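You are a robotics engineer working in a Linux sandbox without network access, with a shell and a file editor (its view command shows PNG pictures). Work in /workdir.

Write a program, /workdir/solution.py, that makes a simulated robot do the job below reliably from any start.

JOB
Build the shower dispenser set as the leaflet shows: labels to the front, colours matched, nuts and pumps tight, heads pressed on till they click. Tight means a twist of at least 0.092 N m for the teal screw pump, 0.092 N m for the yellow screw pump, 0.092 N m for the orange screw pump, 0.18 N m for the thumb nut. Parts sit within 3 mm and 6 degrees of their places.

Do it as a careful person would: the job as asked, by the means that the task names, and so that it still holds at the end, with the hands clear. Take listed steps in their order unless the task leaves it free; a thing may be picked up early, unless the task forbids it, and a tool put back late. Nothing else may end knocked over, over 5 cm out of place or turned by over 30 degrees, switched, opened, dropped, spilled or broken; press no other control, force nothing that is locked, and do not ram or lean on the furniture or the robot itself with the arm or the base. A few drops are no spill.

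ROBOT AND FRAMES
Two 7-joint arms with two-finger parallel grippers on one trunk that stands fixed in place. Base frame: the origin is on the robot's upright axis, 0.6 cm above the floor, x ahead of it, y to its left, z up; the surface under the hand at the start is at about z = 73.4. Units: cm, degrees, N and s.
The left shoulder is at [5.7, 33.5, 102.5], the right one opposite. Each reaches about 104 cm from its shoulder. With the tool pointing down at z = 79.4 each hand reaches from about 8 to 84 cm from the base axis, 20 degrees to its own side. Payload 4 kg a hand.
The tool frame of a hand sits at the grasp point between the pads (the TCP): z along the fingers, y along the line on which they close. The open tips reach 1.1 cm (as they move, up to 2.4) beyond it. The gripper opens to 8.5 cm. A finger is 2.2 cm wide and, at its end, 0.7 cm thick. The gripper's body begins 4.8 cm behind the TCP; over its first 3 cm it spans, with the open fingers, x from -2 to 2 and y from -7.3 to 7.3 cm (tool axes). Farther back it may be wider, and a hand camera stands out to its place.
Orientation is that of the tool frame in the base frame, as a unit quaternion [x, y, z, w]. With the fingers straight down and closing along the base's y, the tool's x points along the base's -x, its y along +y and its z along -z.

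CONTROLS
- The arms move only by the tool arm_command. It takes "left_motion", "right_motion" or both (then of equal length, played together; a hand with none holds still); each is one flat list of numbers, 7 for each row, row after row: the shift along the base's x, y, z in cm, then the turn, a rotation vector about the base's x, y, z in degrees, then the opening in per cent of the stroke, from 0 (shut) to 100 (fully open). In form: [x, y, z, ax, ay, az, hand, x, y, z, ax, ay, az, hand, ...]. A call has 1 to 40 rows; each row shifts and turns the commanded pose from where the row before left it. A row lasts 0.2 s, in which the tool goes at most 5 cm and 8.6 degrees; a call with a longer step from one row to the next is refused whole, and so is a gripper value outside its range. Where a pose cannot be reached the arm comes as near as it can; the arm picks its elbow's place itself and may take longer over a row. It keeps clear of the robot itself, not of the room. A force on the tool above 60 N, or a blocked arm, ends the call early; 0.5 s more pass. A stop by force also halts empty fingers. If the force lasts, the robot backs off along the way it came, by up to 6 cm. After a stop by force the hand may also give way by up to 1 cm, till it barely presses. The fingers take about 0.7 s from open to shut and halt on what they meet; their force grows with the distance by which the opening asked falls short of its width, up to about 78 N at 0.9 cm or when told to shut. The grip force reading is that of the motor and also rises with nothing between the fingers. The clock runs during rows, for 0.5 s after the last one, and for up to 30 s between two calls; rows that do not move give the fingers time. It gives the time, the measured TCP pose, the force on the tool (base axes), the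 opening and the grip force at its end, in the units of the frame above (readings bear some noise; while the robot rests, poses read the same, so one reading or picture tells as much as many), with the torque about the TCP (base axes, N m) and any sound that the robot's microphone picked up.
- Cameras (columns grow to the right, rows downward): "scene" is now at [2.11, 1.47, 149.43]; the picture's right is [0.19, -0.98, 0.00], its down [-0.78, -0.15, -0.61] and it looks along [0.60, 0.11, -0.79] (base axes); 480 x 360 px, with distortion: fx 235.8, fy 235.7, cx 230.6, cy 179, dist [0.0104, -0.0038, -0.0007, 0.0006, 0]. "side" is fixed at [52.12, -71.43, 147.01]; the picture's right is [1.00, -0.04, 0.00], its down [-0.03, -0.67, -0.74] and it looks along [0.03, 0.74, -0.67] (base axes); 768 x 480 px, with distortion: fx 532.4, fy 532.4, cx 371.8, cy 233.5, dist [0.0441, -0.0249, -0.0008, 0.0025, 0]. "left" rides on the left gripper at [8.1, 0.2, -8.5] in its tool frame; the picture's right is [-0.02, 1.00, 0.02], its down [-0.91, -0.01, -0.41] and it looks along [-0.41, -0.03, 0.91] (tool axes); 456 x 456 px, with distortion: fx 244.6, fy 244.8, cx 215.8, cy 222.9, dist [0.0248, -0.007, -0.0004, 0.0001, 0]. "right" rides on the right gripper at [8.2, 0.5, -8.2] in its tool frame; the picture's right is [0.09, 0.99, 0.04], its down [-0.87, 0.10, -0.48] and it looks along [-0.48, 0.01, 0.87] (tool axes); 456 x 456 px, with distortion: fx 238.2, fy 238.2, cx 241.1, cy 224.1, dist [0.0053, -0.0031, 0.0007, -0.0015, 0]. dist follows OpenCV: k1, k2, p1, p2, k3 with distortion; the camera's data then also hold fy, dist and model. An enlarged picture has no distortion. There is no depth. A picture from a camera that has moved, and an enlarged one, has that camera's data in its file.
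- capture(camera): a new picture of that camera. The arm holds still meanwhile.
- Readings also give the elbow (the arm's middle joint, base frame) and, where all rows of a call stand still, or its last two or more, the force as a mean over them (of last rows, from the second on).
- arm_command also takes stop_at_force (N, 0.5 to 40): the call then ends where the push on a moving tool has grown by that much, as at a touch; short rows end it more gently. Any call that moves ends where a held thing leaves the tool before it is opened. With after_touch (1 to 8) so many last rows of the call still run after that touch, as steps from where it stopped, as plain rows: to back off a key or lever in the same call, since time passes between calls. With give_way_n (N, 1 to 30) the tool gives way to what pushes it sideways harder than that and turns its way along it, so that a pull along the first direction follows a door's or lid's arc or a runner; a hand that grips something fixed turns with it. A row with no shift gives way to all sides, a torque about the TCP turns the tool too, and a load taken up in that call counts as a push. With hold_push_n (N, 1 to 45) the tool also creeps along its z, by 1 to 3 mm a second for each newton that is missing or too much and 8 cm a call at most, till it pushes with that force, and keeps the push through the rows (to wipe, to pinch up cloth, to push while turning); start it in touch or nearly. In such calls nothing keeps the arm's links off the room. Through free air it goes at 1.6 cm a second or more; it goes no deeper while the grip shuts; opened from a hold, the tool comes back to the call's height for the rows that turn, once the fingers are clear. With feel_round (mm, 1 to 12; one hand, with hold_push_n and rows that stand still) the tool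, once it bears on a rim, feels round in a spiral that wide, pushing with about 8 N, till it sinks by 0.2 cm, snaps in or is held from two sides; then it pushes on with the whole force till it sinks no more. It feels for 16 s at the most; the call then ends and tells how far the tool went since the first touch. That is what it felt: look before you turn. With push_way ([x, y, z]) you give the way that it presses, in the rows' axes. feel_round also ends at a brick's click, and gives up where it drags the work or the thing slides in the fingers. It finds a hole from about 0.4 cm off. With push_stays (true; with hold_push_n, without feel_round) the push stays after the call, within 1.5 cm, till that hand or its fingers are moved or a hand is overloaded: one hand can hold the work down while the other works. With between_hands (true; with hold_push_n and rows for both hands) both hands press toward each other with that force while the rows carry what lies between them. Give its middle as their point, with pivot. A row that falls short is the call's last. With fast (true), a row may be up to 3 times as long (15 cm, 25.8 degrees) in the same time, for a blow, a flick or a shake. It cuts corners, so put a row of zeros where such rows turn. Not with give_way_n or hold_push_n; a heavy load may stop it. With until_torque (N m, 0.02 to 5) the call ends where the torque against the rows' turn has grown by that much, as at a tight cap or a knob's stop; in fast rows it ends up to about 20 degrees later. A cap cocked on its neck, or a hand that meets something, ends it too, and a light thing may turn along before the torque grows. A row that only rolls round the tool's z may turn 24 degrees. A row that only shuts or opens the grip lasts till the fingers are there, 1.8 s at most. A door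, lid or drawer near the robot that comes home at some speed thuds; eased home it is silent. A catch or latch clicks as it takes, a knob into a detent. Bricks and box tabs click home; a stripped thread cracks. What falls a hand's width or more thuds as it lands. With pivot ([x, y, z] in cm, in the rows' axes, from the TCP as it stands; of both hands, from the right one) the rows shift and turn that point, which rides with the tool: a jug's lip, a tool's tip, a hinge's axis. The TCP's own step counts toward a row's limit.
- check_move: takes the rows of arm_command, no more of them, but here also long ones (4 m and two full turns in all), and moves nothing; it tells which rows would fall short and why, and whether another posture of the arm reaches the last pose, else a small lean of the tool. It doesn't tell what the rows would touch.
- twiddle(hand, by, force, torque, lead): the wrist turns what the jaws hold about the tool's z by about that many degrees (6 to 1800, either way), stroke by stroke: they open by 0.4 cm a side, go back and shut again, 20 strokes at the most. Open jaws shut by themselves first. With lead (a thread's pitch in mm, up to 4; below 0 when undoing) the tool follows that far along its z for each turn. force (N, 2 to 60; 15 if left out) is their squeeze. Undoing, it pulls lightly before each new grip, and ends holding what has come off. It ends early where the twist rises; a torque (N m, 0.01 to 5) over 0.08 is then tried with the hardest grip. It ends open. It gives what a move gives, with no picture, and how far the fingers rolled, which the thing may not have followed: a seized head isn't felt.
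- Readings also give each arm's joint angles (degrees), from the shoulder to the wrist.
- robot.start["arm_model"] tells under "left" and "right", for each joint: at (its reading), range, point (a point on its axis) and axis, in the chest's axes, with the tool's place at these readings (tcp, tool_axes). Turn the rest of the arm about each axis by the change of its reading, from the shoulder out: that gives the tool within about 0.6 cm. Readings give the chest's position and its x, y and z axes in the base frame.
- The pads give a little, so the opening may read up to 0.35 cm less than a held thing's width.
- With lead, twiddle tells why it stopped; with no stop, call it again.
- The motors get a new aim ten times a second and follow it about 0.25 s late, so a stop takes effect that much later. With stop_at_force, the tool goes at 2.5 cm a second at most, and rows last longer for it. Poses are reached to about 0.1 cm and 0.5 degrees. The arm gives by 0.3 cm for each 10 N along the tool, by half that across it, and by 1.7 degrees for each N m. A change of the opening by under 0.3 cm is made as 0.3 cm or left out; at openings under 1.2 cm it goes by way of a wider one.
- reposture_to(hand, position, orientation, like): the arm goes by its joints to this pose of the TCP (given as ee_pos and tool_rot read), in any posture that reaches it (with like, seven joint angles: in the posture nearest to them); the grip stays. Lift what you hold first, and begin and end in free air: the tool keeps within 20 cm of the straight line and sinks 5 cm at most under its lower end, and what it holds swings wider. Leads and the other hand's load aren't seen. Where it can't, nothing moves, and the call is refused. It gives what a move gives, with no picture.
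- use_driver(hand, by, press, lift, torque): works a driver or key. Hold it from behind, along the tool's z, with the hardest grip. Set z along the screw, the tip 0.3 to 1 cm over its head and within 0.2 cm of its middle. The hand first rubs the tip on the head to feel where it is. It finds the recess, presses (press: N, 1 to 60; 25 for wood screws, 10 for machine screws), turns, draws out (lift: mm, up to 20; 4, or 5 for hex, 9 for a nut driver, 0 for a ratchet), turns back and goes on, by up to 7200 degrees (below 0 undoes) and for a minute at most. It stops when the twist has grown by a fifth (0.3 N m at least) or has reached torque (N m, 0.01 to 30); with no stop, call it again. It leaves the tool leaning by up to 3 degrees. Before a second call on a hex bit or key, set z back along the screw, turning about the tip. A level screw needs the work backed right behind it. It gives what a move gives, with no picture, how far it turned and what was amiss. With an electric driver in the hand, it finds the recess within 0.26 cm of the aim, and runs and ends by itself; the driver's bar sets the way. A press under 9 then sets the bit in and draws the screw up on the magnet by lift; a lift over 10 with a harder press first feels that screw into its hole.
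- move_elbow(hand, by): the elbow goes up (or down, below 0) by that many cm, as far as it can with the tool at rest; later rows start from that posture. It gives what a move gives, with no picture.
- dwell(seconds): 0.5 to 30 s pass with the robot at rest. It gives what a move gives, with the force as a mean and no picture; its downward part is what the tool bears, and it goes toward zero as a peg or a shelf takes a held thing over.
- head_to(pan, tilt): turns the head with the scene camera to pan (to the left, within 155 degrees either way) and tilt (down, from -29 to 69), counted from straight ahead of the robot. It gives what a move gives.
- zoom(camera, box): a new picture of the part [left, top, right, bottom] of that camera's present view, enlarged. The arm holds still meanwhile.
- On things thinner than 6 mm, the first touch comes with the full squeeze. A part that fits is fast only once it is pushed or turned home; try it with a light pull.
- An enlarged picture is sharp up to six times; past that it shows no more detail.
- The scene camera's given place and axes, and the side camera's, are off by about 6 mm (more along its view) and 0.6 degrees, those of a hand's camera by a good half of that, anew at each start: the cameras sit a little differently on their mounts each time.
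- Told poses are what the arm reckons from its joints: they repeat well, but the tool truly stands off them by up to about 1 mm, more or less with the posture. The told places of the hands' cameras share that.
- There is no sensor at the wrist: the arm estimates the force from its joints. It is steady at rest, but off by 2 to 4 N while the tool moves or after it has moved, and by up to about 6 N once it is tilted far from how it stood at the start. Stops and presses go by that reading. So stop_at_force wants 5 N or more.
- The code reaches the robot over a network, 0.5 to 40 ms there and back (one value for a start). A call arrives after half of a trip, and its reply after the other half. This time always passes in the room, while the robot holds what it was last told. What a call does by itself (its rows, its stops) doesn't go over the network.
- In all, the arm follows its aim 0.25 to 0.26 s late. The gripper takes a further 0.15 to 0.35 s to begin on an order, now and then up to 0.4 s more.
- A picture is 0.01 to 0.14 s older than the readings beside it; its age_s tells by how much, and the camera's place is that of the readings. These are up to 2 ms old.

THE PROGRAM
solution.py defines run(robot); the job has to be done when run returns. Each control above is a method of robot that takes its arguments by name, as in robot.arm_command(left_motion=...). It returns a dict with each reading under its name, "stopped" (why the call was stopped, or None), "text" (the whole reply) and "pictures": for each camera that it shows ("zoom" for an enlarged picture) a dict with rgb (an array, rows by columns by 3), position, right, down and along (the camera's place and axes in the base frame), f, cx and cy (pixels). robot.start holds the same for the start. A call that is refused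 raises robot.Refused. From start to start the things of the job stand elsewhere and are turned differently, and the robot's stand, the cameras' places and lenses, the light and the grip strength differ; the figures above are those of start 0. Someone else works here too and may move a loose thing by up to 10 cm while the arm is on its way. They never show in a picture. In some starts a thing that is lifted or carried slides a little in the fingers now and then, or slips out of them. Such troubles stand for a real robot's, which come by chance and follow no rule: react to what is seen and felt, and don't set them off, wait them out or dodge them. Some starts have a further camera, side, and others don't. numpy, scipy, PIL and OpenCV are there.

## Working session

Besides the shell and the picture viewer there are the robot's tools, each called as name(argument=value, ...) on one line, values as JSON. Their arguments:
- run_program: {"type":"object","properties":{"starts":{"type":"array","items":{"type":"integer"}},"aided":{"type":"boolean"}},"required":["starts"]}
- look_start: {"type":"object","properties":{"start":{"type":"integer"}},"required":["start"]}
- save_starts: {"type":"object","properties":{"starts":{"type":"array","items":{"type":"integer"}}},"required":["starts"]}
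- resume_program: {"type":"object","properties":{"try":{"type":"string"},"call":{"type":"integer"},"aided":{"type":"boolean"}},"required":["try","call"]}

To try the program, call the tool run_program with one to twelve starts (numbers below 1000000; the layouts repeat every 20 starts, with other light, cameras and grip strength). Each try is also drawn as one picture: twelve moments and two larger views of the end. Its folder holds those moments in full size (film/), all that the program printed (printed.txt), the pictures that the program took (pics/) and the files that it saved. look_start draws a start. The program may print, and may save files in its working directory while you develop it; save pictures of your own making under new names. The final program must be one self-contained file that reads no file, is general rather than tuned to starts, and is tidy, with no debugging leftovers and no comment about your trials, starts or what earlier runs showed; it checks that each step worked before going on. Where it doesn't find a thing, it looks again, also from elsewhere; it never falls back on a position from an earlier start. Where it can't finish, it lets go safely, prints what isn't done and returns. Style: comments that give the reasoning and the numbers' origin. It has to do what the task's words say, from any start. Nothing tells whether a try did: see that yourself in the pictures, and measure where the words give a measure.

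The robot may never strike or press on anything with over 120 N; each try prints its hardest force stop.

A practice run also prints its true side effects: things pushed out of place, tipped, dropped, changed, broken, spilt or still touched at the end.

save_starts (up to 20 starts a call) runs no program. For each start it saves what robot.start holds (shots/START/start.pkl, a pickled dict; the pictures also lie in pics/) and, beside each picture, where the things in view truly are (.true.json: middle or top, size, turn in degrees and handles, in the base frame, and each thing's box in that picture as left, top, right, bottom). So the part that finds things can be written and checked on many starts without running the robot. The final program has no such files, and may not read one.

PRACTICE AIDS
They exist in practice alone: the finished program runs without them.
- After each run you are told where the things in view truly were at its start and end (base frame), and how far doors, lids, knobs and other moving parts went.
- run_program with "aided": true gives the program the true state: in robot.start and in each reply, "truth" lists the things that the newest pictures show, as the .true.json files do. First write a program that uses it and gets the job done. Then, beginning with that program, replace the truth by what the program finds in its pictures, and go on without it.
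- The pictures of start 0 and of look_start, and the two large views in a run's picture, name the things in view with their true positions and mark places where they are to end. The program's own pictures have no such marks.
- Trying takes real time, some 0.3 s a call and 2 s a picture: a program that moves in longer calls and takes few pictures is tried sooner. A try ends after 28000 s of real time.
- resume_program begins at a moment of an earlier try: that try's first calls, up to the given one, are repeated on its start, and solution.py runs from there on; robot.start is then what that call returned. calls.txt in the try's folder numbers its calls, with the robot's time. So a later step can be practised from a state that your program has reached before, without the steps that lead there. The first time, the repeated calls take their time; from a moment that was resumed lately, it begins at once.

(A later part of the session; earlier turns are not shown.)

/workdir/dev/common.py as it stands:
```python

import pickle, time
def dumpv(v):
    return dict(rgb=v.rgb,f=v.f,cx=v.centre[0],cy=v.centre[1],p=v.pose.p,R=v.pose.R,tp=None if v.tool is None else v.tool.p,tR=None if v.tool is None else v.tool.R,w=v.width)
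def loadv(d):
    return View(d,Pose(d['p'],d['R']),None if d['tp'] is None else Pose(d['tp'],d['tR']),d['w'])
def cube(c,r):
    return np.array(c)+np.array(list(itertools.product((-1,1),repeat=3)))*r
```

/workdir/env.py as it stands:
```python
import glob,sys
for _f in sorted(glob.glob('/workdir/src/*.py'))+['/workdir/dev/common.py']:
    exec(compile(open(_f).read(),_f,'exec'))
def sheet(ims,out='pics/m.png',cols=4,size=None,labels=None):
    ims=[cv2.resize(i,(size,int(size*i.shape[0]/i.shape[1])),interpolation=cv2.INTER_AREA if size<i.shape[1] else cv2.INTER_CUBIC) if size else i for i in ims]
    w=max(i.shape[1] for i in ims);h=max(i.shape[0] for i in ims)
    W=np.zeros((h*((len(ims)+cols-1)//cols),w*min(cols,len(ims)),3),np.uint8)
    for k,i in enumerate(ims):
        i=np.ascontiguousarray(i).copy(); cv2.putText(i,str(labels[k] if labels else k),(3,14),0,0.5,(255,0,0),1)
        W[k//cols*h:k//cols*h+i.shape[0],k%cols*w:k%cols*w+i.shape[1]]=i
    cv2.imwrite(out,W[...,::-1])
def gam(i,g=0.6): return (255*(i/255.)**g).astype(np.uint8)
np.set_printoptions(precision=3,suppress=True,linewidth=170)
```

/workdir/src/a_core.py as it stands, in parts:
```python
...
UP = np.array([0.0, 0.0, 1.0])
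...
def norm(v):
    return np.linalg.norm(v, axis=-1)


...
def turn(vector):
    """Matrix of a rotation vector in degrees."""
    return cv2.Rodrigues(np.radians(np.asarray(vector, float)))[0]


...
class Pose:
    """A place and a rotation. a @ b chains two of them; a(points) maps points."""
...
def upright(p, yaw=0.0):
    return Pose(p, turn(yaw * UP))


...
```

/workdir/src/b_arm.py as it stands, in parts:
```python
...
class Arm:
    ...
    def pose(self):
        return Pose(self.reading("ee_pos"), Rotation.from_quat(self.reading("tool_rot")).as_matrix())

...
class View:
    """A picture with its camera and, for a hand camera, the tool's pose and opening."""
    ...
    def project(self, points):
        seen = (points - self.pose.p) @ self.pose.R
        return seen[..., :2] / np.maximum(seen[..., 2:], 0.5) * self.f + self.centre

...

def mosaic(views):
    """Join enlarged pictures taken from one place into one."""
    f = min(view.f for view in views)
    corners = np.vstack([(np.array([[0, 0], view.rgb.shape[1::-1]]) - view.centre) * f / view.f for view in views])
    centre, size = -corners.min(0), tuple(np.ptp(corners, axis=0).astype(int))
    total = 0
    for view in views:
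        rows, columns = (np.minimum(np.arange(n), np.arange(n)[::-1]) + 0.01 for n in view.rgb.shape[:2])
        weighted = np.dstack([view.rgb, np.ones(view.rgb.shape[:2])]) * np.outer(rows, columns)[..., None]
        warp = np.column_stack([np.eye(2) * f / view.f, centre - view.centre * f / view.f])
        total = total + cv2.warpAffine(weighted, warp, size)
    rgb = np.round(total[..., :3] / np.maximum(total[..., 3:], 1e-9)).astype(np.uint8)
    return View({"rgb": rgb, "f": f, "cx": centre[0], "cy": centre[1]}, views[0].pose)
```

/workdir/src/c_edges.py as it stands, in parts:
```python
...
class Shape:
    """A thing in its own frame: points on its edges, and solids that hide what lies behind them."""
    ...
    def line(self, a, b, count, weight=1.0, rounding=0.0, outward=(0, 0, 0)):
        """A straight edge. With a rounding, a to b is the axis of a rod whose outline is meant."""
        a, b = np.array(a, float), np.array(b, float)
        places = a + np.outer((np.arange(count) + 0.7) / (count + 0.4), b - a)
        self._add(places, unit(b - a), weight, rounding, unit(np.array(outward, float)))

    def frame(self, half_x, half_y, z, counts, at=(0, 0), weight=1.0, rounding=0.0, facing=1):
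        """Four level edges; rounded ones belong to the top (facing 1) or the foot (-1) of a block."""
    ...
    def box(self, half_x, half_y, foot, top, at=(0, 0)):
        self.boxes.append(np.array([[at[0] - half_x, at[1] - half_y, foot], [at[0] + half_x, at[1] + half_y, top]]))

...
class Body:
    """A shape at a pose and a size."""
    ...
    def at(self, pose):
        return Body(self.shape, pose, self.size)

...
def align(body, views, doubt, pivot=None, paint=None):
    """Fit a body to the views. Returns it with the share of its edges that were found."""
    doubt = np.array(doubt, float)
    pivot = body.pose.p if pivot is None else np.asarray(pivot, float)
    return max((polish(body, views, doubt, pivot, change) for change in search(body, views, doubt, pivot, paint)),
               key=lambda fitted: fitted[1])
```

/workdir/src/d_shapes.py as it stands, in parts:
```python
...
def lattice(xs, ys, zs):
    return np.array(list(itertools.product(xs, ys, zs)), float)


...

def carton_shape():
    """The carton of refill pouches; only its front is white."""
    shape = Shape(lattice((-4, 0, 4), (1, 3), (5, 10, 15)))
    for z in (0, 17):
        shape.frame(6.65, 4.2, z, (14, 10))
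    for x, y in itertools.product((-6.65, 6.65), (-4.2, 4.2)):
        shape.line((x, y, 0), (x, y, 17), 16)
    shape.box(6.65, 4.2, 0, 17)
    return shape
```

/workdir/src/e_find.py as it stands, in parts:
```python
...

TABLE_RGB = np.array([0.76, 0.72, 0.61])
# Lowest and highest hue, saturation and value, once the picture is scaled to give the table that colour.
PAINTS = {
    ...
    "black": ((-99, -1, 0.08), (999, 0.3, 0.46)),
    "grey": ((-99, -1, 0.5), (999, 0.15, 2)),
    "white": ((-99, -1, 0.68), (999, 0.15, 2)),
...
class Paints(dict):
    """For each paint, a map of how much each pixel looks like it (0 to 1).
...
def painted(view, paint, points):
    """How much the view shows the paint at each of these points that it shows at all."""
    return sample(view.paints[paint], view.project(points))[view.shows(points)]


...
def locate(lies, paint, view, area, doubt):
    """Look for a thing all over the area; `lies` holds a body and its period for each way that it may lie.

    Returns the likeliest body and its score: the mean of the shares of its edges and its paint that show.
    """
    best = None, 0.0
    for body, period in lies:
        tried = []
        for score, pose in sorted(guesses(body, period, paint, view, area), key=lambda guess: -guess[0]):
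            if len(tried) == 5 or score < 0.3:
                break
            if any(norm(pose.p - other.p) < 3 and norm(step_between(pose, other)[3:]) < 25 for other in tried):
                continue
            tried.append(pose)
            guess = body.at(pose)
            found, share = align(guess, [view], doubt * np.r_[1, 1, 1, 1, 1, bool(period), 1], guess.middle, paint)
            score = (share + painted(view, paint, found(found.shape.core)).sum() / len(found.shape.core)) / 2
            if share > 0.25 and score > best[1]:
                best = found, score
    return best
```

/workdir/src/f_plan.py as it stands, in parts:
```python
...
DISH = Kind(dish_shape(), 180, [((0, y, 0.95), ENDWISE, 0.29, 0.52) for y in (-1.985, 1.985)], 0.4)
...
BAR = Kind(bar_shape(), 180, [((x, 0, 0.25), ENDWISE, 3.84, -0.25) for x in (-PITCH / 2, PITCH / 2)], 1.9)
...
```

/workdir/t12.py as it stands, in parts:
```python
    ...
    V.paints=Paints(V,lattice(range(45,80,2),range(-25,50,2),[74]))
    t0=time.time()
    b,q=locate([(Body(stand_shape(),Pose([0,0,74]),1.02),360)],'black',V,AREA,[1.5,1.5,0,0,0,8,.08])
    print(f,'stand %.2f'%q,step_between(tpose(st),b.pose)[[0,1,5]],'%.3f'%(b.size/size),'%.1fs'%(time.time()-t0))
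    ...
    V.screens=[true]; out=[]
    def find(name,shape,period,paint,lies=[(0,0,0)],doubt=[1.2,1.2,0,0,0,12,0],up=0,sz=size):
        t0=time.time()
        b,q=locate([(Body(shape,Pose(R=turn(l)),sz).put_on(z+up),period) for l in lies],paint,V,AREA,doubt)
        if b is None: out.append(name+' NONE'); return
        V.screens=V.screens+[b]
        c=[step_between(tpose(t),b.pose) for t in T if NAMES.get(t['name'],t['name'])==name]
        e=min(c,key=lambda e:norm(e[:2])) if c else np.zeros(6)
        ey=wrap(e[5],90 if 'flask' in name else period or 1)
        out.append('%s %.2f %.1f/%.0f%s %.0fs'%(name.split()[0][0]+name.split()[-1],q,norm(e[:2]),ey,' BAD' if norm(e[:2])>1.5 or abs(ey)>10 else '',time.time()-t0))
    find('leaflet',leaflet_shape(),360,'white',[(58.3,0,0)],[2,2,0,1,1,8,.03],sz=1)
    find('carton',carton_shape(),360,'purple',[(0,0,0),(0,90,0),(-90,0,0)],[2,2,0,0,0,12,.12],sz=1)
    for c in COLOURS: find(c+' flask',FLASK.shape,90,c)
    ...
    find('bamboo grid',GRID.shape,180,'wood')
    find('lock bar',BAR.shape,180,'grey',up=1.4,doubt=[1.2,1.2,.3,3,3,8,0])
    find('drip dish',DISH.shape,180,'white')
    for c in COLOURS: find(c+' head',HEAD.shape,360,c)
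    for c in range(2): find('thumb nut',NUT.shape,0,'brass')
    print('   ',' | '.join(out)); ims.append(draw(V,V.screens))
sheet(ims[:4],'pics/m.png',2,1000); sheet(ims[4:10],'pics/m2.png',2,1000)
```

View /workdir/pics/m.png

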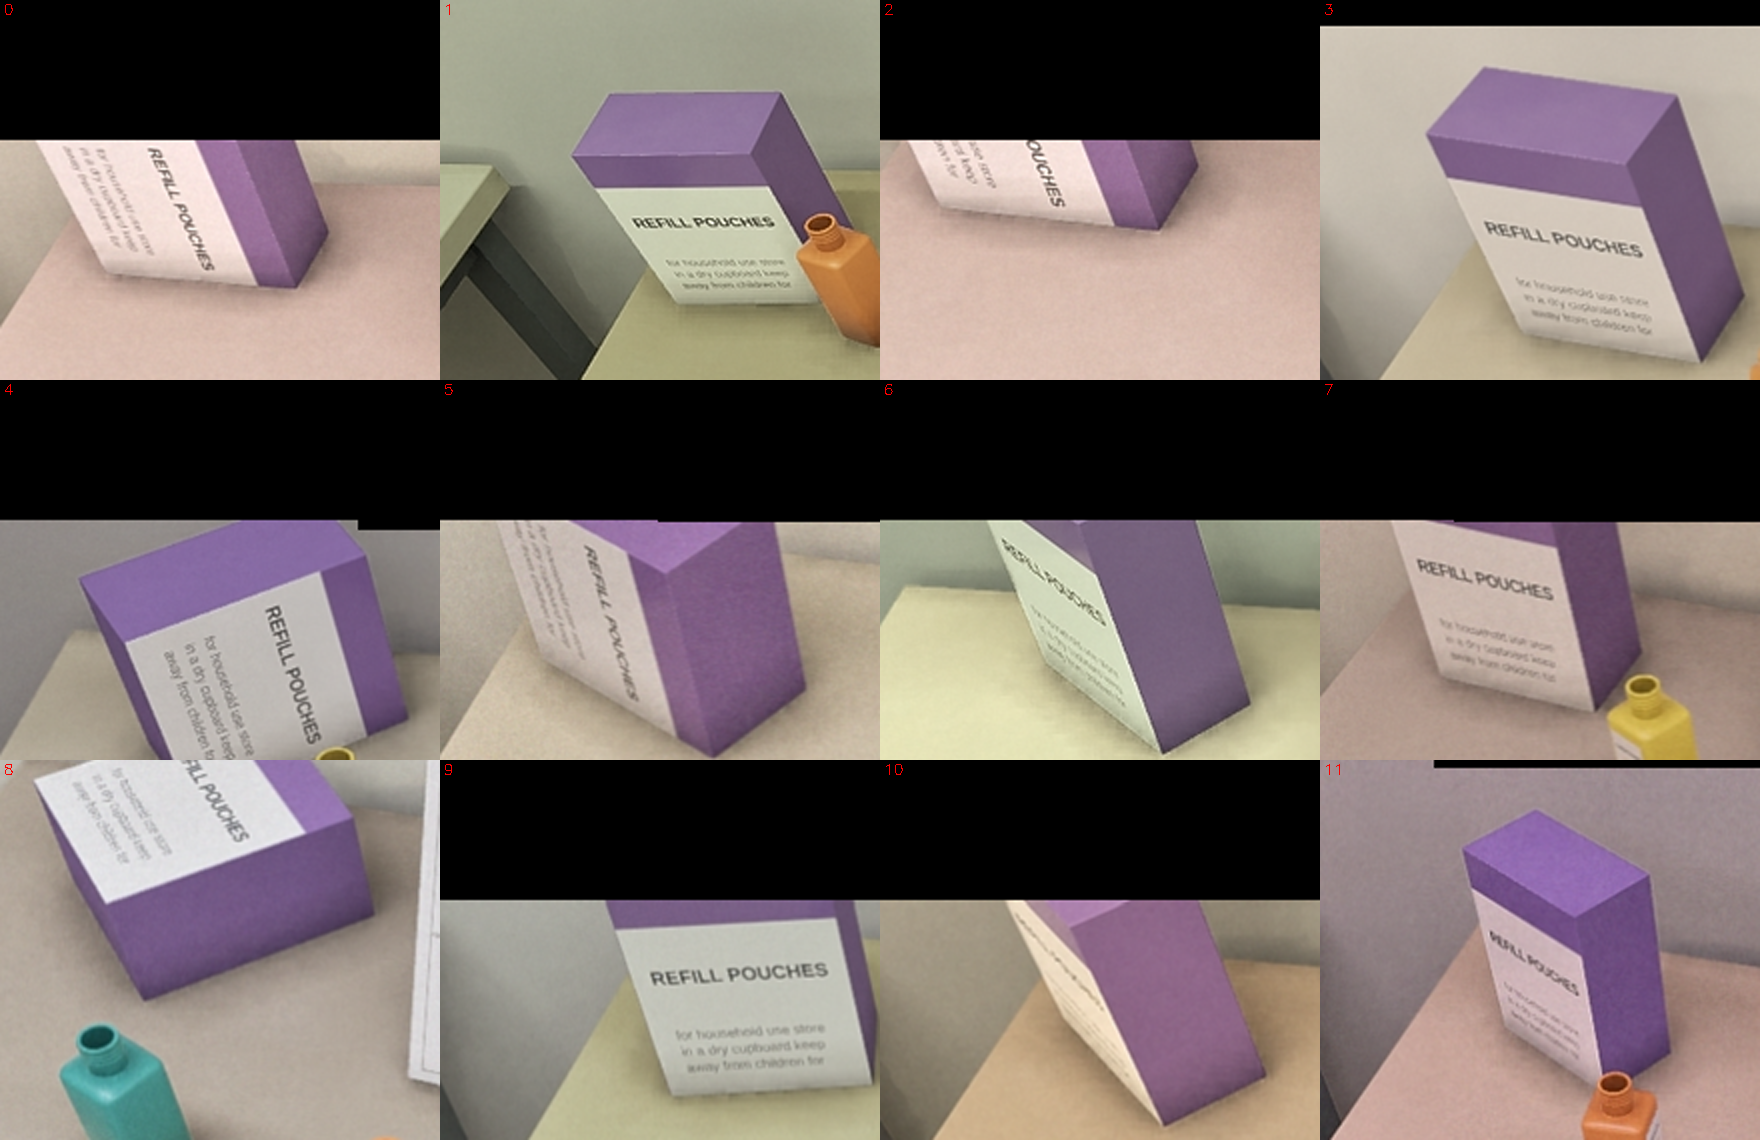

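```bash
cd /workdir && cat > t11.py <<'E'
from env import *
from scipy.optimize import least_squares
F=sorted(glob.glob('runs/00[68]*/cap.pkl'))
# corners: (sx,sy,sz fraction or 'L') -> pixel in sheet
D={1:{(-1,-1,1):(572,156),(1,-1,1):(750,153),(1,1,1):(780,92),(-1,1,1):(611,94),(-1,-1,0):(675,304),(-1,-1,'L'):(594,188),(1,-1,'L'):(769,186)},
 3:{(-1,-1,1):(1426,133),(1,-1,1):(1627,164),(1,1,1):(1677,96),(-1,1,1):(1485,66),(-1,-1,0):(1527,335),(1,-1,0):(1701,362),(1,1,0):(1745,294),(1,-1,'L'):(1643,208)},
 11:{(-1,-1,1):(1463,849),(1,-1,1):(1577,917),(1,1,1):(1649,874),(-1,1,1):(1536,810),(-1,-1,0):(1505,1029),(1,1,0):(1671,1052),(1,-1,'L'):(1582,955)}}
for k,C in D.items():
    d=pickle.load(open(F[k],'rb')); V=mosaic([loadv(x) for x in d['over']])
    V.paints=Paints(V,lattice(range(45,80,2),range(-25,50,2),[74]))
    m=cv2.GaussianBlur(V.paints['purple'],(0,0),25); y,x=np.unravel_index(m.argmax(),m.shape)
    z=[t for t in d['truth'] if 'stand' in t['name']][0]['foot_top_z'][0]
    px=(np.array(list(C.values()))-[k%4*440,k//4*380])/2+[x-130,y-70]
    r=least_squares(lambda p:(V.project(upright([p[0],p[1],z],p[2])([[a*p[3],b*p[4],p[5]*(p[6] if c=='L' else c)] for a,b,c in C]))-px).ravel(),[80,60,-90,6,4,17,.8])
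    print(r.x,abs(r.fun).max())
E
python t11.py
```

```text
[ 77.936  76.211 -80.901   6.653   3.862  14.609   0.802] 0.7214326743817878
[ 85.26   61.688 -92.998   6.693   3.687  15.633   0.796] 1.517969237009936
[  92.311   38.249 -122.034    6.532    3.73    16.609    0.809] 0.3799888056664713
```

```bash
cd /workdir && python - <<'E'
s=open('src/d_shapes.py').read()
i=s.index('def carton_shape')
s=s[:i]+'''def carton_shape():
    """The carton of refill pouches: purple, but for a label over the lower part of its front."""
    shape = Shape(lattice((-5, -2.5, 0, 2.5, 5), (-3, 0, 2.5), [14.5]))
    for z, weight in ((0, 0.5), (15.6, 1.0)):
        shape.frame(6.63, 3.75, z, (14, 10), weight=weight)
    for x, y in itertools.product((-6.63, 6.63), (-3.75, 3.75)):
        shape.line((x, y, 0), (x, y, 15.6), 14)
    shape.line((-6.63, -3.75, 12.5), (6.63, -3.75, 12.5), 14)
    shape.box(6.63, 3.75, 0, 15.6)
    return shape
'''
open('src/d_shapes.py','w').write(s)
s=open('t12.py').read()
s=s.replace("Pose(R=turn(l))","Pose(R=turn(y0*UP)@turn(l))").replace("sz=size):","sz=size,y0=0):")
s=s.replace("360,'white',[(58.3,0,0)],[2,2,0,1,1,8,.03],sz=1)","120,'white',[(58.3,0,0)],[2,2,0,2,2,8,.07],sz=1,y0=-150)").replace("[2,2,0,0,0,12,.12]","[2,2,0,0,0,12,.05]").replace("(0,90,0),","(0,90,0),(0,-90,0),")
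s=s.replace("""    find('lock bar',BAR.shape,180,'grey',up=1.4,doubt=[1.2,1.2,.3,3,3,8,0])
    find('drip dish',DISH.shape,180,'white')
""","""    find('drip dish',DISH.shape,180,'white')
    find('lock bar',BAR.shape,180,'grey',up=1.4,doubt=[1.2,1.2,.3,3,3,8,0])
""")
s=s.replace("V.screens=V.screens+[b]","V.screens=V.screens+[b]\n        if name=='leaflet': print('    leaflet',b.pose.p,b.pose.yaw,b.pose.tilt,b.size,size)")
s=s.replace("print('   ',' | '.join(out))","print('   ',' | '.join(o for o in out if 'BAD' in o or 'NONE' in o or float(o.split()[1])<.62))")
open('t12.py','w').write(s)
E
python t12.py 'runs/008*/cap.pkl'; python - <<'E'
import cv2,numpy as np
a=cv2.imread('/workdir/pics/m.png');b=cv2.imread('/workdir/pics/m2.png')
h=a.shape[0]//2;g=b.shape[0]//3
cv2.imwrite('/workdir/pics/m.png',np.vstack([a[k*h:k*h+230] for k in range(2)]+[b[k*g:k*g+230] for k in range(3)]))
E
```

```text
runs/008_start0/cap.pkl stand 0.82 [-0.358  0.768  0.227] 0.999 6.8s
    leaflet [89.897 22.689 73.372] -75.47700603990013 59.01160206868781 1.044791902244324 0.9705648369132855
    ccarton 0.56 0.0/0 2s | lbar 0.64 14.8/-55 BAD 1s
runs/008_start1/cap.pkl stand 0.80 [-0.282  0.416 -0.16 ] 0.995 5.3s
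    leaflet [70.189  4.599 73.155] -91.83350395417752 59.838965350377826 1.0911513841262266 1.0540970564836913
    
runs/008_start2/cap.pkl stand 0.80 [ 0.581 -0.115 -0.505] 1.001 5.9s
    leaflet [66.322 -0.365 74.588] -87.64429776493084 55.68888555624571 1.046368884549692 0.9984089101034209
    
runs/008_start3/cap.pkl stand 0.71 [ 1.093 -0.366  0.221] 1.003 6.0s
    leaflet [ 73.228 -16.104  74.602] -87.96596134069263 59.30001472377702 1.008924638456188 1.0063643595863165
    yflask 0.59 0.3/1 0s
runs/008_start4/cap.pkl stand 0.80 [ 0.546  0.662 -0.056] 1.004 6.6s
    leaflet [80.681 18.947 74.336] -83.21063376059921 59.44621252684004 1.0186141521325973 1.062052505966587
    
runs/008_start5/cap.pkl stand 0.79 [1.14  0.423 0.635] 1.019 5.3s
    leaflet [82.116 11.791 74.193] -110.17322339735667 59.69232255711113 1.0170648923467656 0.9824980111376292
    
runs/008_start6/cap.pkl stand 0.73 [-0.759 -0.034  0.463] 0.993 5.8s
    leaflet [70.753 13.072 73.231] -95.12901664086951 63.40636387191078 1.0040816395180892 1.030230708035004
    
runs/008_start7/cap.pkl stand 0.76 [-1.828 -1.188  0.255] 0.980 5.9s
    leaflet [79.518 -9.463 74.183] -94.17096600441391 53.90475888212749 1.0815552351804998 0.9665871121718377
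    oflask 0.51 0.1/1 1s | lbar 0.67 65.6/25 BAD 1s
runs/008_start8/cap.pkl stand 0.83 [ 0.372 -0.136 -0.455] 1.033 5.4s
    leaflet [70.265  7.976 74.949] -84.58378533763769 59.15515911036433 1.0693670489668377 0.9864757358790772
    oflask 0.61 0.1/-0 1s
runs/008_start9/cap.pkl stand 0.75 [-0.138  0.186  0.104] 1.004 5.9s
    leaflet [ 77.493 -11.66   73.98 ] -89.51740719053728 56.33351753768307 1.0341646321127562 1.066030230708035
    
```

View /workdir/pics/m.png

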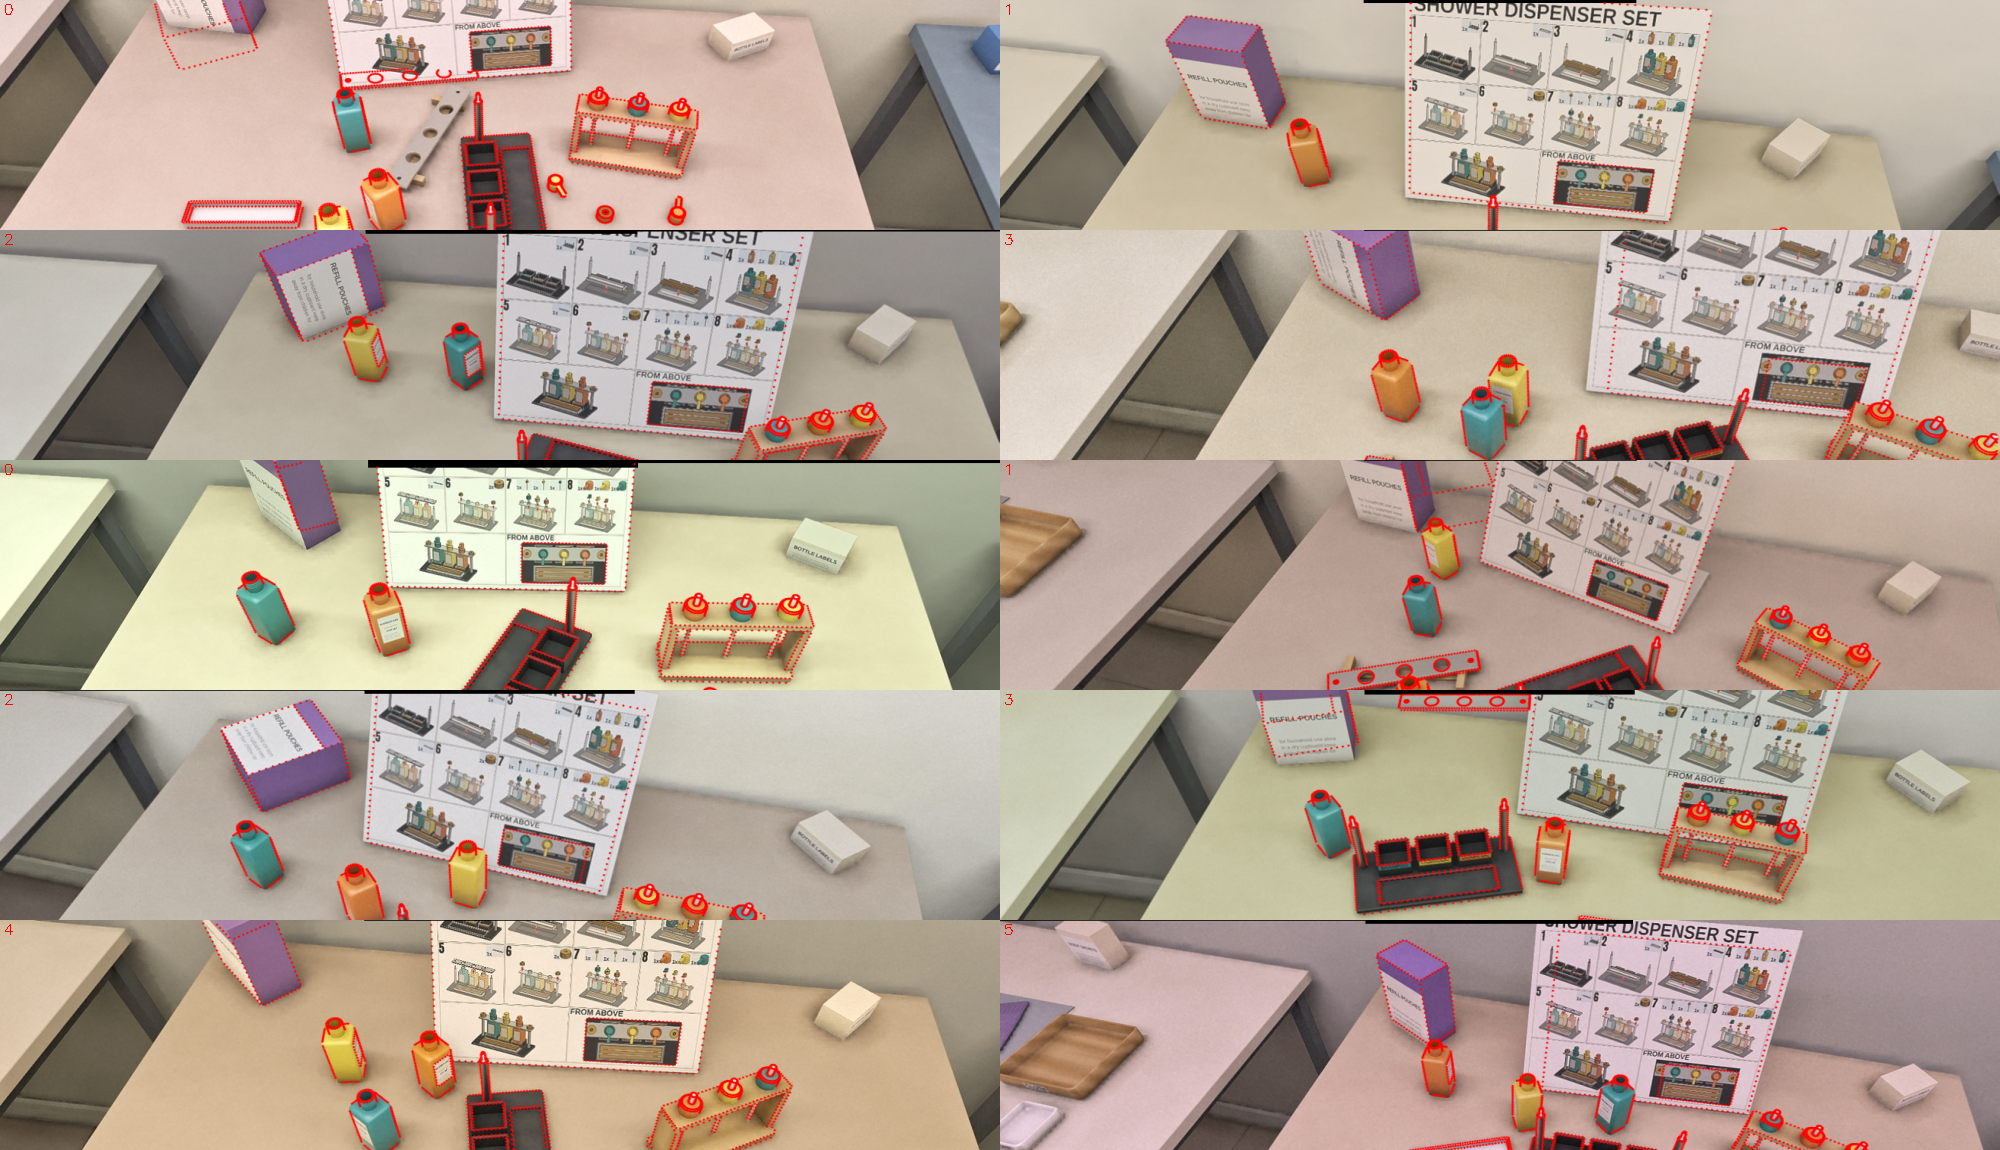

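```bash
cd /workdir && python - <<'E'
s=open('src/b_arm.py').read()
i=s.index('def mosaic')
s=s[:i]+'''def mosaic(views):
    """Join enlarged pictures taken from one place into one."""
    f = min(view.f for view in views)
    corners = np.vstack([(np.array([[0, 0], view.rgb.shape[1::-1]]) - view.centre) * f / view.f for view in views])
    centre, size = -corners.min(0), tuple(np.ptp(corners, axis=0).astype(int))
    total = 0
    for view in views:
        rows, columns = (np.minimum(np.arange(n), np.arange(n)[::-1]) + 1e-4 for n in view.rgb.shape[:2])
        weighted = np.dstack([view.rgb, np.ones(view.rgb.shape[:2])]) * np.outer(rows, columns)[..., None]
        warp = np.column_stack([np.eye(2) * f / view.f, centre - view.centre * f / view.f])
        total = total + cv2.warpAffine(weighted, warp, size, borderMode=cv2.BORDER_REPLICATE)
    rgb = np.round(total[..., :3] / total[..., 3:]).astype(np.uint8)
    return View({"rgb": rgb, "f": f, "cx": centre[0], "cy": centre[1]}, views[0].pose)
'''
open('src/b_arm.py','w').write(s)
s=open('src/e_find.py').read()
s=s.replace('''            guess = body.at(pose)
            found, share = align(guess, [view], doubt * np.r_[1, 1, 1, 1, 1, bool(period), 1], guess.middle, paint)
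            score = (share + painted(view, paint, found(found.shape.core)).sum() / len(found.shape.core)) / 2
            if share > 0.25 and score > best[1]:
''','''            found, share = align(body.at(pose), [view], doubt * np.r_[1, 1, 1, 1, 1, bool(period), 1], paint=paint)
            score = share * np.sqrt(painted(view, paint, found(found.shape.core)).sum() / len(found.shape.core))
            DBG.append((round(score,2),round(share,2),found.pose.p))
            if score > best[1]:
''').replace('TABLE_RGB = np','DBG=[]\nTABLE_RGB = np').replace('"grey": ((-99, -1, 0.5), (999, 0.15, 2))','"grey": ((-99, -1, 0.5), (999, 0.17, 2))')
open('src/e_find.py','w').write(s)
s=open('t12.py').read()
s=s.replace("[2,2,0,2,2,8,.07],sz=1,","[3,3,0,0,0,8,.09],sz=1.06,").replace("(58.3,0,0)","(59,0,0)")
s=s.replace("        t0=time.time()\n        b,q=locate([(Body(shape","        t0=time.time(); DBG.clear()\n        b,q=locate([(Body(shape")
s=s.replace("out.append('%s %.2f %.1f/%.0f%s %.0fs'%(name.split()[0][0]+name.split()[-1],q,norm(e[:2]),ey,' BAD' if norm(e[:2])>1.5 or abs(ey)>10 else '',time.time()-t0))","out.append('%s %.2f/%.2f%s'%(name.split()[0][0]+name.split()[-1][:2],q,max([x[0] for x in DBG if norm(x[2]-b.pose.p)>1.5],default=0),' BAD' if norm(e[:2])>1.5 or abs(ey)>10 else ''))")
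s=s.replace("""' | '.join(o for o in out if 'BAD' in o or 'NONE' in o or float(o.split()[1])<.62)""","' '.join(out).replace('0.','.')").replace("        if name=='leaflet': print('    leaflet',b.pose.p,b.pose.yaw,b.pose.tilt,b.size,size)\n","        if name=='leaflet': out.append('%.2f'%b.size)\n")
open('t12.py','w').write(s)
E
python t12.py 'runs/00[68]*/cap.pkl' | grep -v stand
```

```text
    1.05 lle .75/.00 cca .73/.72 tfl .64/.44 yfl .52/.32 ofl .50/.31 pra .75/.17 tpu .61/.28 ypu .54/.22 opu .58/.26 bgr .81/.35 ddi .56/.36 lba .55/.34 the .64/.00 yhe .65/.00 ohe .73/.00 tnu .72/.71 tnu .71/.18
    1.02 lle .86/.00 cca .72/.48 tfl .58/.36 yfl .51/.28 ofl .68/.39 pra .68/.25 tpu .65/.29 ypu .56/.21 opu .61/.31 bgr .82/.59 ddi .78/.47 lba .61/.31 the .70/.00 yhe .69/.00 ohe .74/.00 tnu .76/.73 tnu .73/.15
    1.04 lle .71/.00 cca .47/.41 tfl .63/.43 yfl .51/.30 ofl .49/.31 pra .72/.24 tpu .69/.28 ypu .59/.23 opu .58/.23 bgr .84/.62 ddi .63/.26 lba .53/.38 the .64/.00 yhe .68/.00 ohe .73/.00 tnu .69/.67 tnu .67/.21
    1.10 lle .78/.00 cca .81/.55 tfl .48/.22 yfl .71/.00 ofl .44/.42 pra .64/.18 tpu .73/.19 ypu .66/.33 opu .68/.20 bgr .81/.35 ddi .77/.29 lba .62/.25 the .77/.00 yhe .61/.00 ohe .72/.00 tnu .66/.65 tnu .65/.00
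    1.08 lle .75/.00 cca .76/.55 tfl .52/.24 yfl .48/.25 ofl .52/.19 pra .65/.20 tpu .70/.27 ypu .61/.22 opu .63/.21 bgr .78/.53 ddi .73/.47 lba .67/.30 the .72/.00 yhe .60/.00 ohe .77/.00 tnu .67/.66 tnu .66/.30
    1.00 lle .54/.42 cca .60/.58 tfl .49/.28 yfl .45/.20 ofl .53/.35 pra .50/.27 tpu .66/.22 ypu .52/.22 opu .54/.21 bgr .79/.59 ddi .70/.51 lba .54/.47 the .66/.00 yhe .55/.00 ohe .66/.00 tnu .63/.62 tnu .62/.19
    1.02 lle .70/.23 cca .75/.69 tfl .67/.35 yfl .54/.18 ofl .48/.34 pra .63/.28 tpu .72/.24 ypu .63/.23 opu .58/.24 bgr .80/.63 ddi .72/.43 lba .62/.37 the .75/.00 yhe .70/.00 ohe .67/.00 tnu .71/.66 tnu .66/.20
    1.01 lle .75/.41 cca .62/.59 tfl .57/.00 yfl .60/.33 ofl .51/.36 pra .66/.22 tpu .72/.25 ypu .65/.23 opu .55/.19 bgr .79/.32 ddi .71/.45 lba .57/.31 the .70/.00 yhe .68/.00 ohe .62/.00 tnu .67/.67 tnu .67/.20
    1.06 lle .74/.28 cca .74/.50 tfl .55/.37 yfl .50/.30 ofl .61/.33 pra .64/.22 tpu .71/.21 ypu .66/.23 opu .62/.22 bgr .84/.67 ddi .81/.42 lba .56/.19 the .72/.00 yhe .70/.00 ohe .59/.00 tnu .67/.64 tnu .64/.15
    1.12 lle .60/.04 cca .58/.51 tfl .55/.33 yfl .48/.09 ofl .36/.29 pra .51/.18 tpu .61/.24 ypu .63/.19 opu .59/.26 bgr .75/.56 ddi .67/.31 lba .67/.27 the .69/.00 yhe .61/.00 ohe .66/.00 tnu .65/.56 tnu .56/.15
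    1.07 lle .67/.46 cca .73/.71 tfl .53/.27 yfl .57/.33 ofl .46/.25 pra .63/.19 tpu .73/.26 ypu .66/.24 opu .65/.23 bgr .88/.67 ddi .92/.51 lba .68/.39 the .74/.00 yhe .67/.00 ohe .60/.00 tnu .67/.66 tnu .66/.15
    1.15 lle .76/.66 cca .82/.60 tfl .54/.29 yfl .50/.28 ofl .50/.29 pra .63/.27 tpu .70/.27 ypu .57/.23 opu .56/.25 bgr .85/.68 ddi .72/.31 lba .65/.25 the .73/.00 yhe .74/.00 ohe .62/.00 tnu .70/.66 tnu .66/.09
```

```bash
cd /workdir && for s in 14 17 3; do echo "== $s"; grep -h -E "^screw|twists|^check (first|second|.*pump)|saved (lock|second|first|orange_pump)" -B1 runs/016_start$s/log.txt | grep -E "screw|twists|stroke|saved" | cut -c1-150; done; grep -h -E "^(drip|bamboo|teal|yellow|orange|lock|first|second).* (True|False)" runs/016_start{14,17,3}/log.txt | cut -c1-120
```

```text
== 14
== saved lock_bar call 165 t 226.0
screw left 260 (-71.06634753825428, array([ 0., -0.,  0.]))
   stroke 108 turned 2190 M -0.03 idle 0.05 [ 1.6  1.  -0.2] [-0.01  0.08 -0.65] 2.47 16.7
   twists [-0.1   0.39  0.35  0.49]
== saved first_thumb_nut call 244 t 373.0
screw left 260 (-94.17283569292546, array([ 0., -0.,  0.]))
   stroke 75 turned 2155 M 0.02 idle 0.01 [-1.2  1.   0. ] [ 0.01  0.   -0.65] 2.44 19.2
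   twists [0.61]
== saved second_thumb_nut call 317 t 516.0
screw right 260 (-5.338523268567385, array([ 0., -0.,  0.]))
   stroke 132 turned 913 M -0.08 idle 0.04 [ 1.8  0.  -0.8] [ 0.01  0.04 -0.75] 2.99 16.4
   twists [0.15 0.26 0.06 0.17 0.15 0.8 ]
screw right 260 (-9.342469883028906, array([ 0., -0.,  0.]))
   stroke 124 turned 904 M -0.06 idle -0.05 [ 1.4 -0.3 -1.3] [ 0.04  0.06 -0.72] 2.99 15.7
   twists [-0.06  0.15  0.16  0.62]
screw right 260 (-13.84747377127624, array([ 0., -0.,  0.]))
   stroke 127 turned 908 M -0.03 idle -0.01 [1.7 0.3 0.2] [-0.04  0.03 -0.74] 3.04 17.4
   twists [-0.05  0.05  0.09  0.09  0.23  0.15  0.28  0.76]
== saved orange_pump call 473 t 792.9
== 17
== saved lock_bar call 176 t 244.7
screw left 120 (-145.7540751208843, array([  9.57, -14.05,   0.  ]))
   stroke 120 turned 600 M 0.28 idle -0.21 [-3.   1.4 -0.2] [ 0.43  0.95 -0.14] 2.56 17.0
   twists [ 0.07  0.1   0.06  0.09  0.07  0.09  0.   -0.08 -0.13  0.07  0.1   0.13  0.11  0.06  0.06]
   stroke 120 turned 840 M 0.18 idle -0.17 [-2.   1.9 -2.6] [ 0.43  0.85 -0.2 ] 2.52 16.6
   twists [ 0.09  0.21  0.17  0.14 -0.01  0.11 -0.   -0.02 -0.   -0.05  0.08  0.2   0.21  0.25  0.22]
   stroke 120 turned 960 M 0.20 idle -0.03 [-2.4  2.7 -1.3] [ 0.29  0.97 -0.29] 2.44 18.0
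   twists [ 0.12  0.04  0.13  0.09  0.15  0.13 -0.01  0.03  0.19  0.09  0.16  0.16  0.13  0.17  0.16]
   stroke 67 turned 1267 M 0.27 idle -0.09 [-0.9 -0.9 -2.3] [-0.06  0.55 -0.41] 2.52 17.7
   twists [0.27 0.23 0.18 0.31 0.29 0.18 0.05 0.07 0.06 0.19 0.22 0.27 0.28 0.28 0.09]
   stroke 108 turned 1375 M 0.16 idle -0.05 [-2.3  1.6 -1.2] [ 0.33  1.02 -0.46] 2.56 16.8
   twists [ 0.04 -0.04  0.08  0.13  0.13 -0.02  0.02  0.02  0.08  0.08  0.05  0.04 -0.08  0.13 -0.05]
   stroke 120 turned 1615 M 0.13 idle -0.12 [-3.6  2.3 -1.6] [ 0.46  0.92 -0.53] 2.56 17.9
   twists [0.14 0.16 0.22 0.39 0.29 0.3  0.22 0.31]
== saved first_thumb_nut call 375 t 517.9
== 3
== saved lock_bar call 161 t 222.7
screw right 260 (-11.240523058227595, array([ 0., -0.,  0.]))
   stroke 260 turned 2343 M -0.15 idle 0.07 [-2.1 -1.2  1. ] [-0.07  0.01 -0.65] 2.42 23.8
   twists [0.23 0.3  0.2  0.27 0.33 0.36]
== saved first_thumb_nut call 245 t 391.0
screw right 260 (-31.65739546343087, array([ 0., -0.,  0.]))
   stroke 137 turned 1959 M -0.04 idle -0.09 [-0.1 -0.1  1.3] [ 0.07 -0.04 -0.53] 2.3 18.1
   twists [ 0.08  0.09  0.07  0.08  0.09  0.11  0.16  0.24  0.19  0.08  0.09 -0.03 -0.04  0.04  0.01]
   stroke 261 turned 2220 M -0.05 idle -0.06 [ 1.3 -1.8  2.7] [-0.04 -0.   -0.59] 2.42 25.5
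   twists [-0.11 -0.08 -0.1  -0.07 -0.08 -0.05 -0.04  0.01  0.09  0.1   0.14  0.06  0.1   0.11  0.14]
   stroke 141 turned 2361 M 0.23 idle 0.08 [0.4 0.3 2. ] [-0.02 -0.   -0.66] 2.38 22.6
   twists [0.69]
== saved second_thumb_nut call 355 t 582.8
screw right 260 (-15.44957454135805, array([ 0., -0.,  0.]))
   stroke 249 turned 769 M -0.09 idle -0.13 [0.6 0.7 3.4] [-0.04 -0.01 -0.63] 2.89 23.1
   twists [-0.12 -0.21 -0.2  -0.1  -0.01  0.12  0.09 -0.06 -0.01 -0.02 -0.04  0.04  0.   -0.03  0.  ]
   stroke 260 turned 1029 M -0.06 idle -0.15 [0.9 0.8 1.1] [-0.03 -0.02 -0.81] 2.85 19.0
   twists [ 0.01  0.02  0.02 -0.08 -0.06 -0.02  0.07  0.12 -0.    0.05  0.09  0.11  0.11  0.11  0.14]
   stroke 103 turned 1132 M 0.13 idle -0.06 [ 0.6 -0.8  1.7] [ 0.03  0.04 -0.8 ] 2.89 24.8
   twists [0.1  0.48]
screw right 260 (-21.200734984733593, array([ 0., -0.,  0.]))
   stroke 260 turned 1041 M -0.04 idle -0.05 [ 2.4 -1.8  0.3] [ 0.    0.02 -0.82] 2.85 23.1
   twists [ 0.02  0.04  0.03  0.09  0.11  0.13  0.01  0.05  0.03  0.03 -0.08 -0.13 -0.04  0.04  0.02]
   stroke 124 turned 1165 M -0.01 idle -0.06 [1.6 0.6 1.8] [-0.04 -0.05 -0.9 ] 2.89 26.1
   twists [0.05 0.03 0.35 0.48]
screw right 260 (-27.036431250858765, array([ 0., -0.,  0.]))
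   stroke 260 turned 1041 M 0.04 idle 0.11 [0.5 0.3 2.4] [-0.    0.02 -0.79] 2.85 24.1
   twists [-0.04 -0.07 -0.08 -0.17 -0.23 -0.23 -0.19 -0.21 -0.19 -0.14 -0.08 -0.03 -0.01  0.    0.07]
   stroke 135 turned 1175 M 0.05 idle -0.05 [-0.4  1.7  2.1] [-0.   -0.01 -0.84] 2.85 23.5
   twists [-0.01  0.05  0.09  0.3   0.38  0.29  0.4 ]
== saved orange_pump call 594 t 944.2
drip dish False [-0.03 -0.04  0.33 -0.04  0.04  0.09] [-1.3  0.7  2.8]
bamboo grid True [ 0.01 -0.03  0.46  0.04  0.03  0.08] [-0.7 -1.3  0.3]
teal flask True [ 0.   -0.    0.09  0.18 -0.07  0.33] [ 0.4 -0.1  3.1]
yellow flask True [-0.04 -0.04  0.1  -0.08 -0.17  0.1 ] [-2.  -0.4  1.4]
orange flask True [ 0.02 -0.04  0.07 -0.33  0.17 -0.36] [-0.5  1.3  4. ]
lock bar True [ 0.01  0.02  0.16 -0.04  0.25  0.07] [-0.9 -0.2 -0.9]
first thumb nut False [-0.05  0.04  0.69  0.03 -0.08  0.09] [-0.7  0.6  0.6]
second thumb nut False [-0.04  0.02  0.7  -0.02  0.02 -0.22] [-0.2  0.1  1.5]
teal pump False [ 0.07  0.1   1.39 -0.38 -0.03  0.02] [ 0.5 -0.7  0.4]
yellow pump False [-0.    0.07  0.84  0.03 -0.16 -0.22] [-0.1 -0.4  2.8]
orange pump True [ 0.03  0.06  0.82  0.01 -0.3   0.14] [0.  1.  4.8]
drip dish True [ 0.01  0.08  0.08 -0.24 -0.03  0.19] [0.  2.5 2.3]
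bamboo grid True [-0.02  0.02  0.56 -0.11 -0.11 -0.07] [-1.5  3.1 -1.4]
teal flask False [-0.04  0.06  0.37  0.06 -0.01  0.27] [-1.8  0.3  0.2]
yellow flask True [ 0.01  0.02  0.08 -0.41  0.03 -0.05] [-0.2  0.  -0.3]
orange flask True [ 0.09  0.    0.03  0.09 -0.32  0.17] [2.4 0.3 1.1]
lock bar True [ 0.1  -0.01  0.07  0.23 -0.26 -0.05] [-1.5  0.9  0.5]
first thumb nut True [-0.06 -0.01  0.81 -0.01 -0.13 -0.19] [-1.5  1.4  4.2]
drip dish True [-0.08 -0.02  0.13  0.13  0.15 -0.13] [-1.7 -0.2  6.1]
bamboo grid True [-0.03 -0.05  0.53  0.11  0.01 -0.15] [-0.1 -0.9 -1.5]
teal flask True [-0.05 -0.06  0.08 -0.23 -0.45 -0.19] [-0.7 -0.4  0.6]
yellow flask False [ 0.02  0.04  2.37 -0.16 -0.3  -0.07] [-0.8  0.3  1.2]
orange flask True [ 0.03 -0.03  0.03  0.32  0.01 -0.14] [0.5 0.4 1.1]
lock bar False [ 0.05 -0.06  1.84 -0.26  0.02  0.23] [-0.7  0.   0.1]
first thumb nut False [0.03 0.02 0.63 0.11 0.06 0.21] [2.3 1.5 2. ]
second thumb nut True [ 0.04 -0.05  0.63  0.08  0.21 -0.39] [-0.3  0.3  6. ]
teal pump False [ 0.01 -0.01  0.88 -0.02  0.12 -0.16] [ 0.4 -0.2  2.8]
yellow pump False [ 0.05  0.    0.95 -0.06  0.17  0.11] [-0.6  0.9  3.3]
orange pump False [ 0.   -0.    0.95  0.18  0.08  0.31] [-0.1  0.4  3.9]
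```

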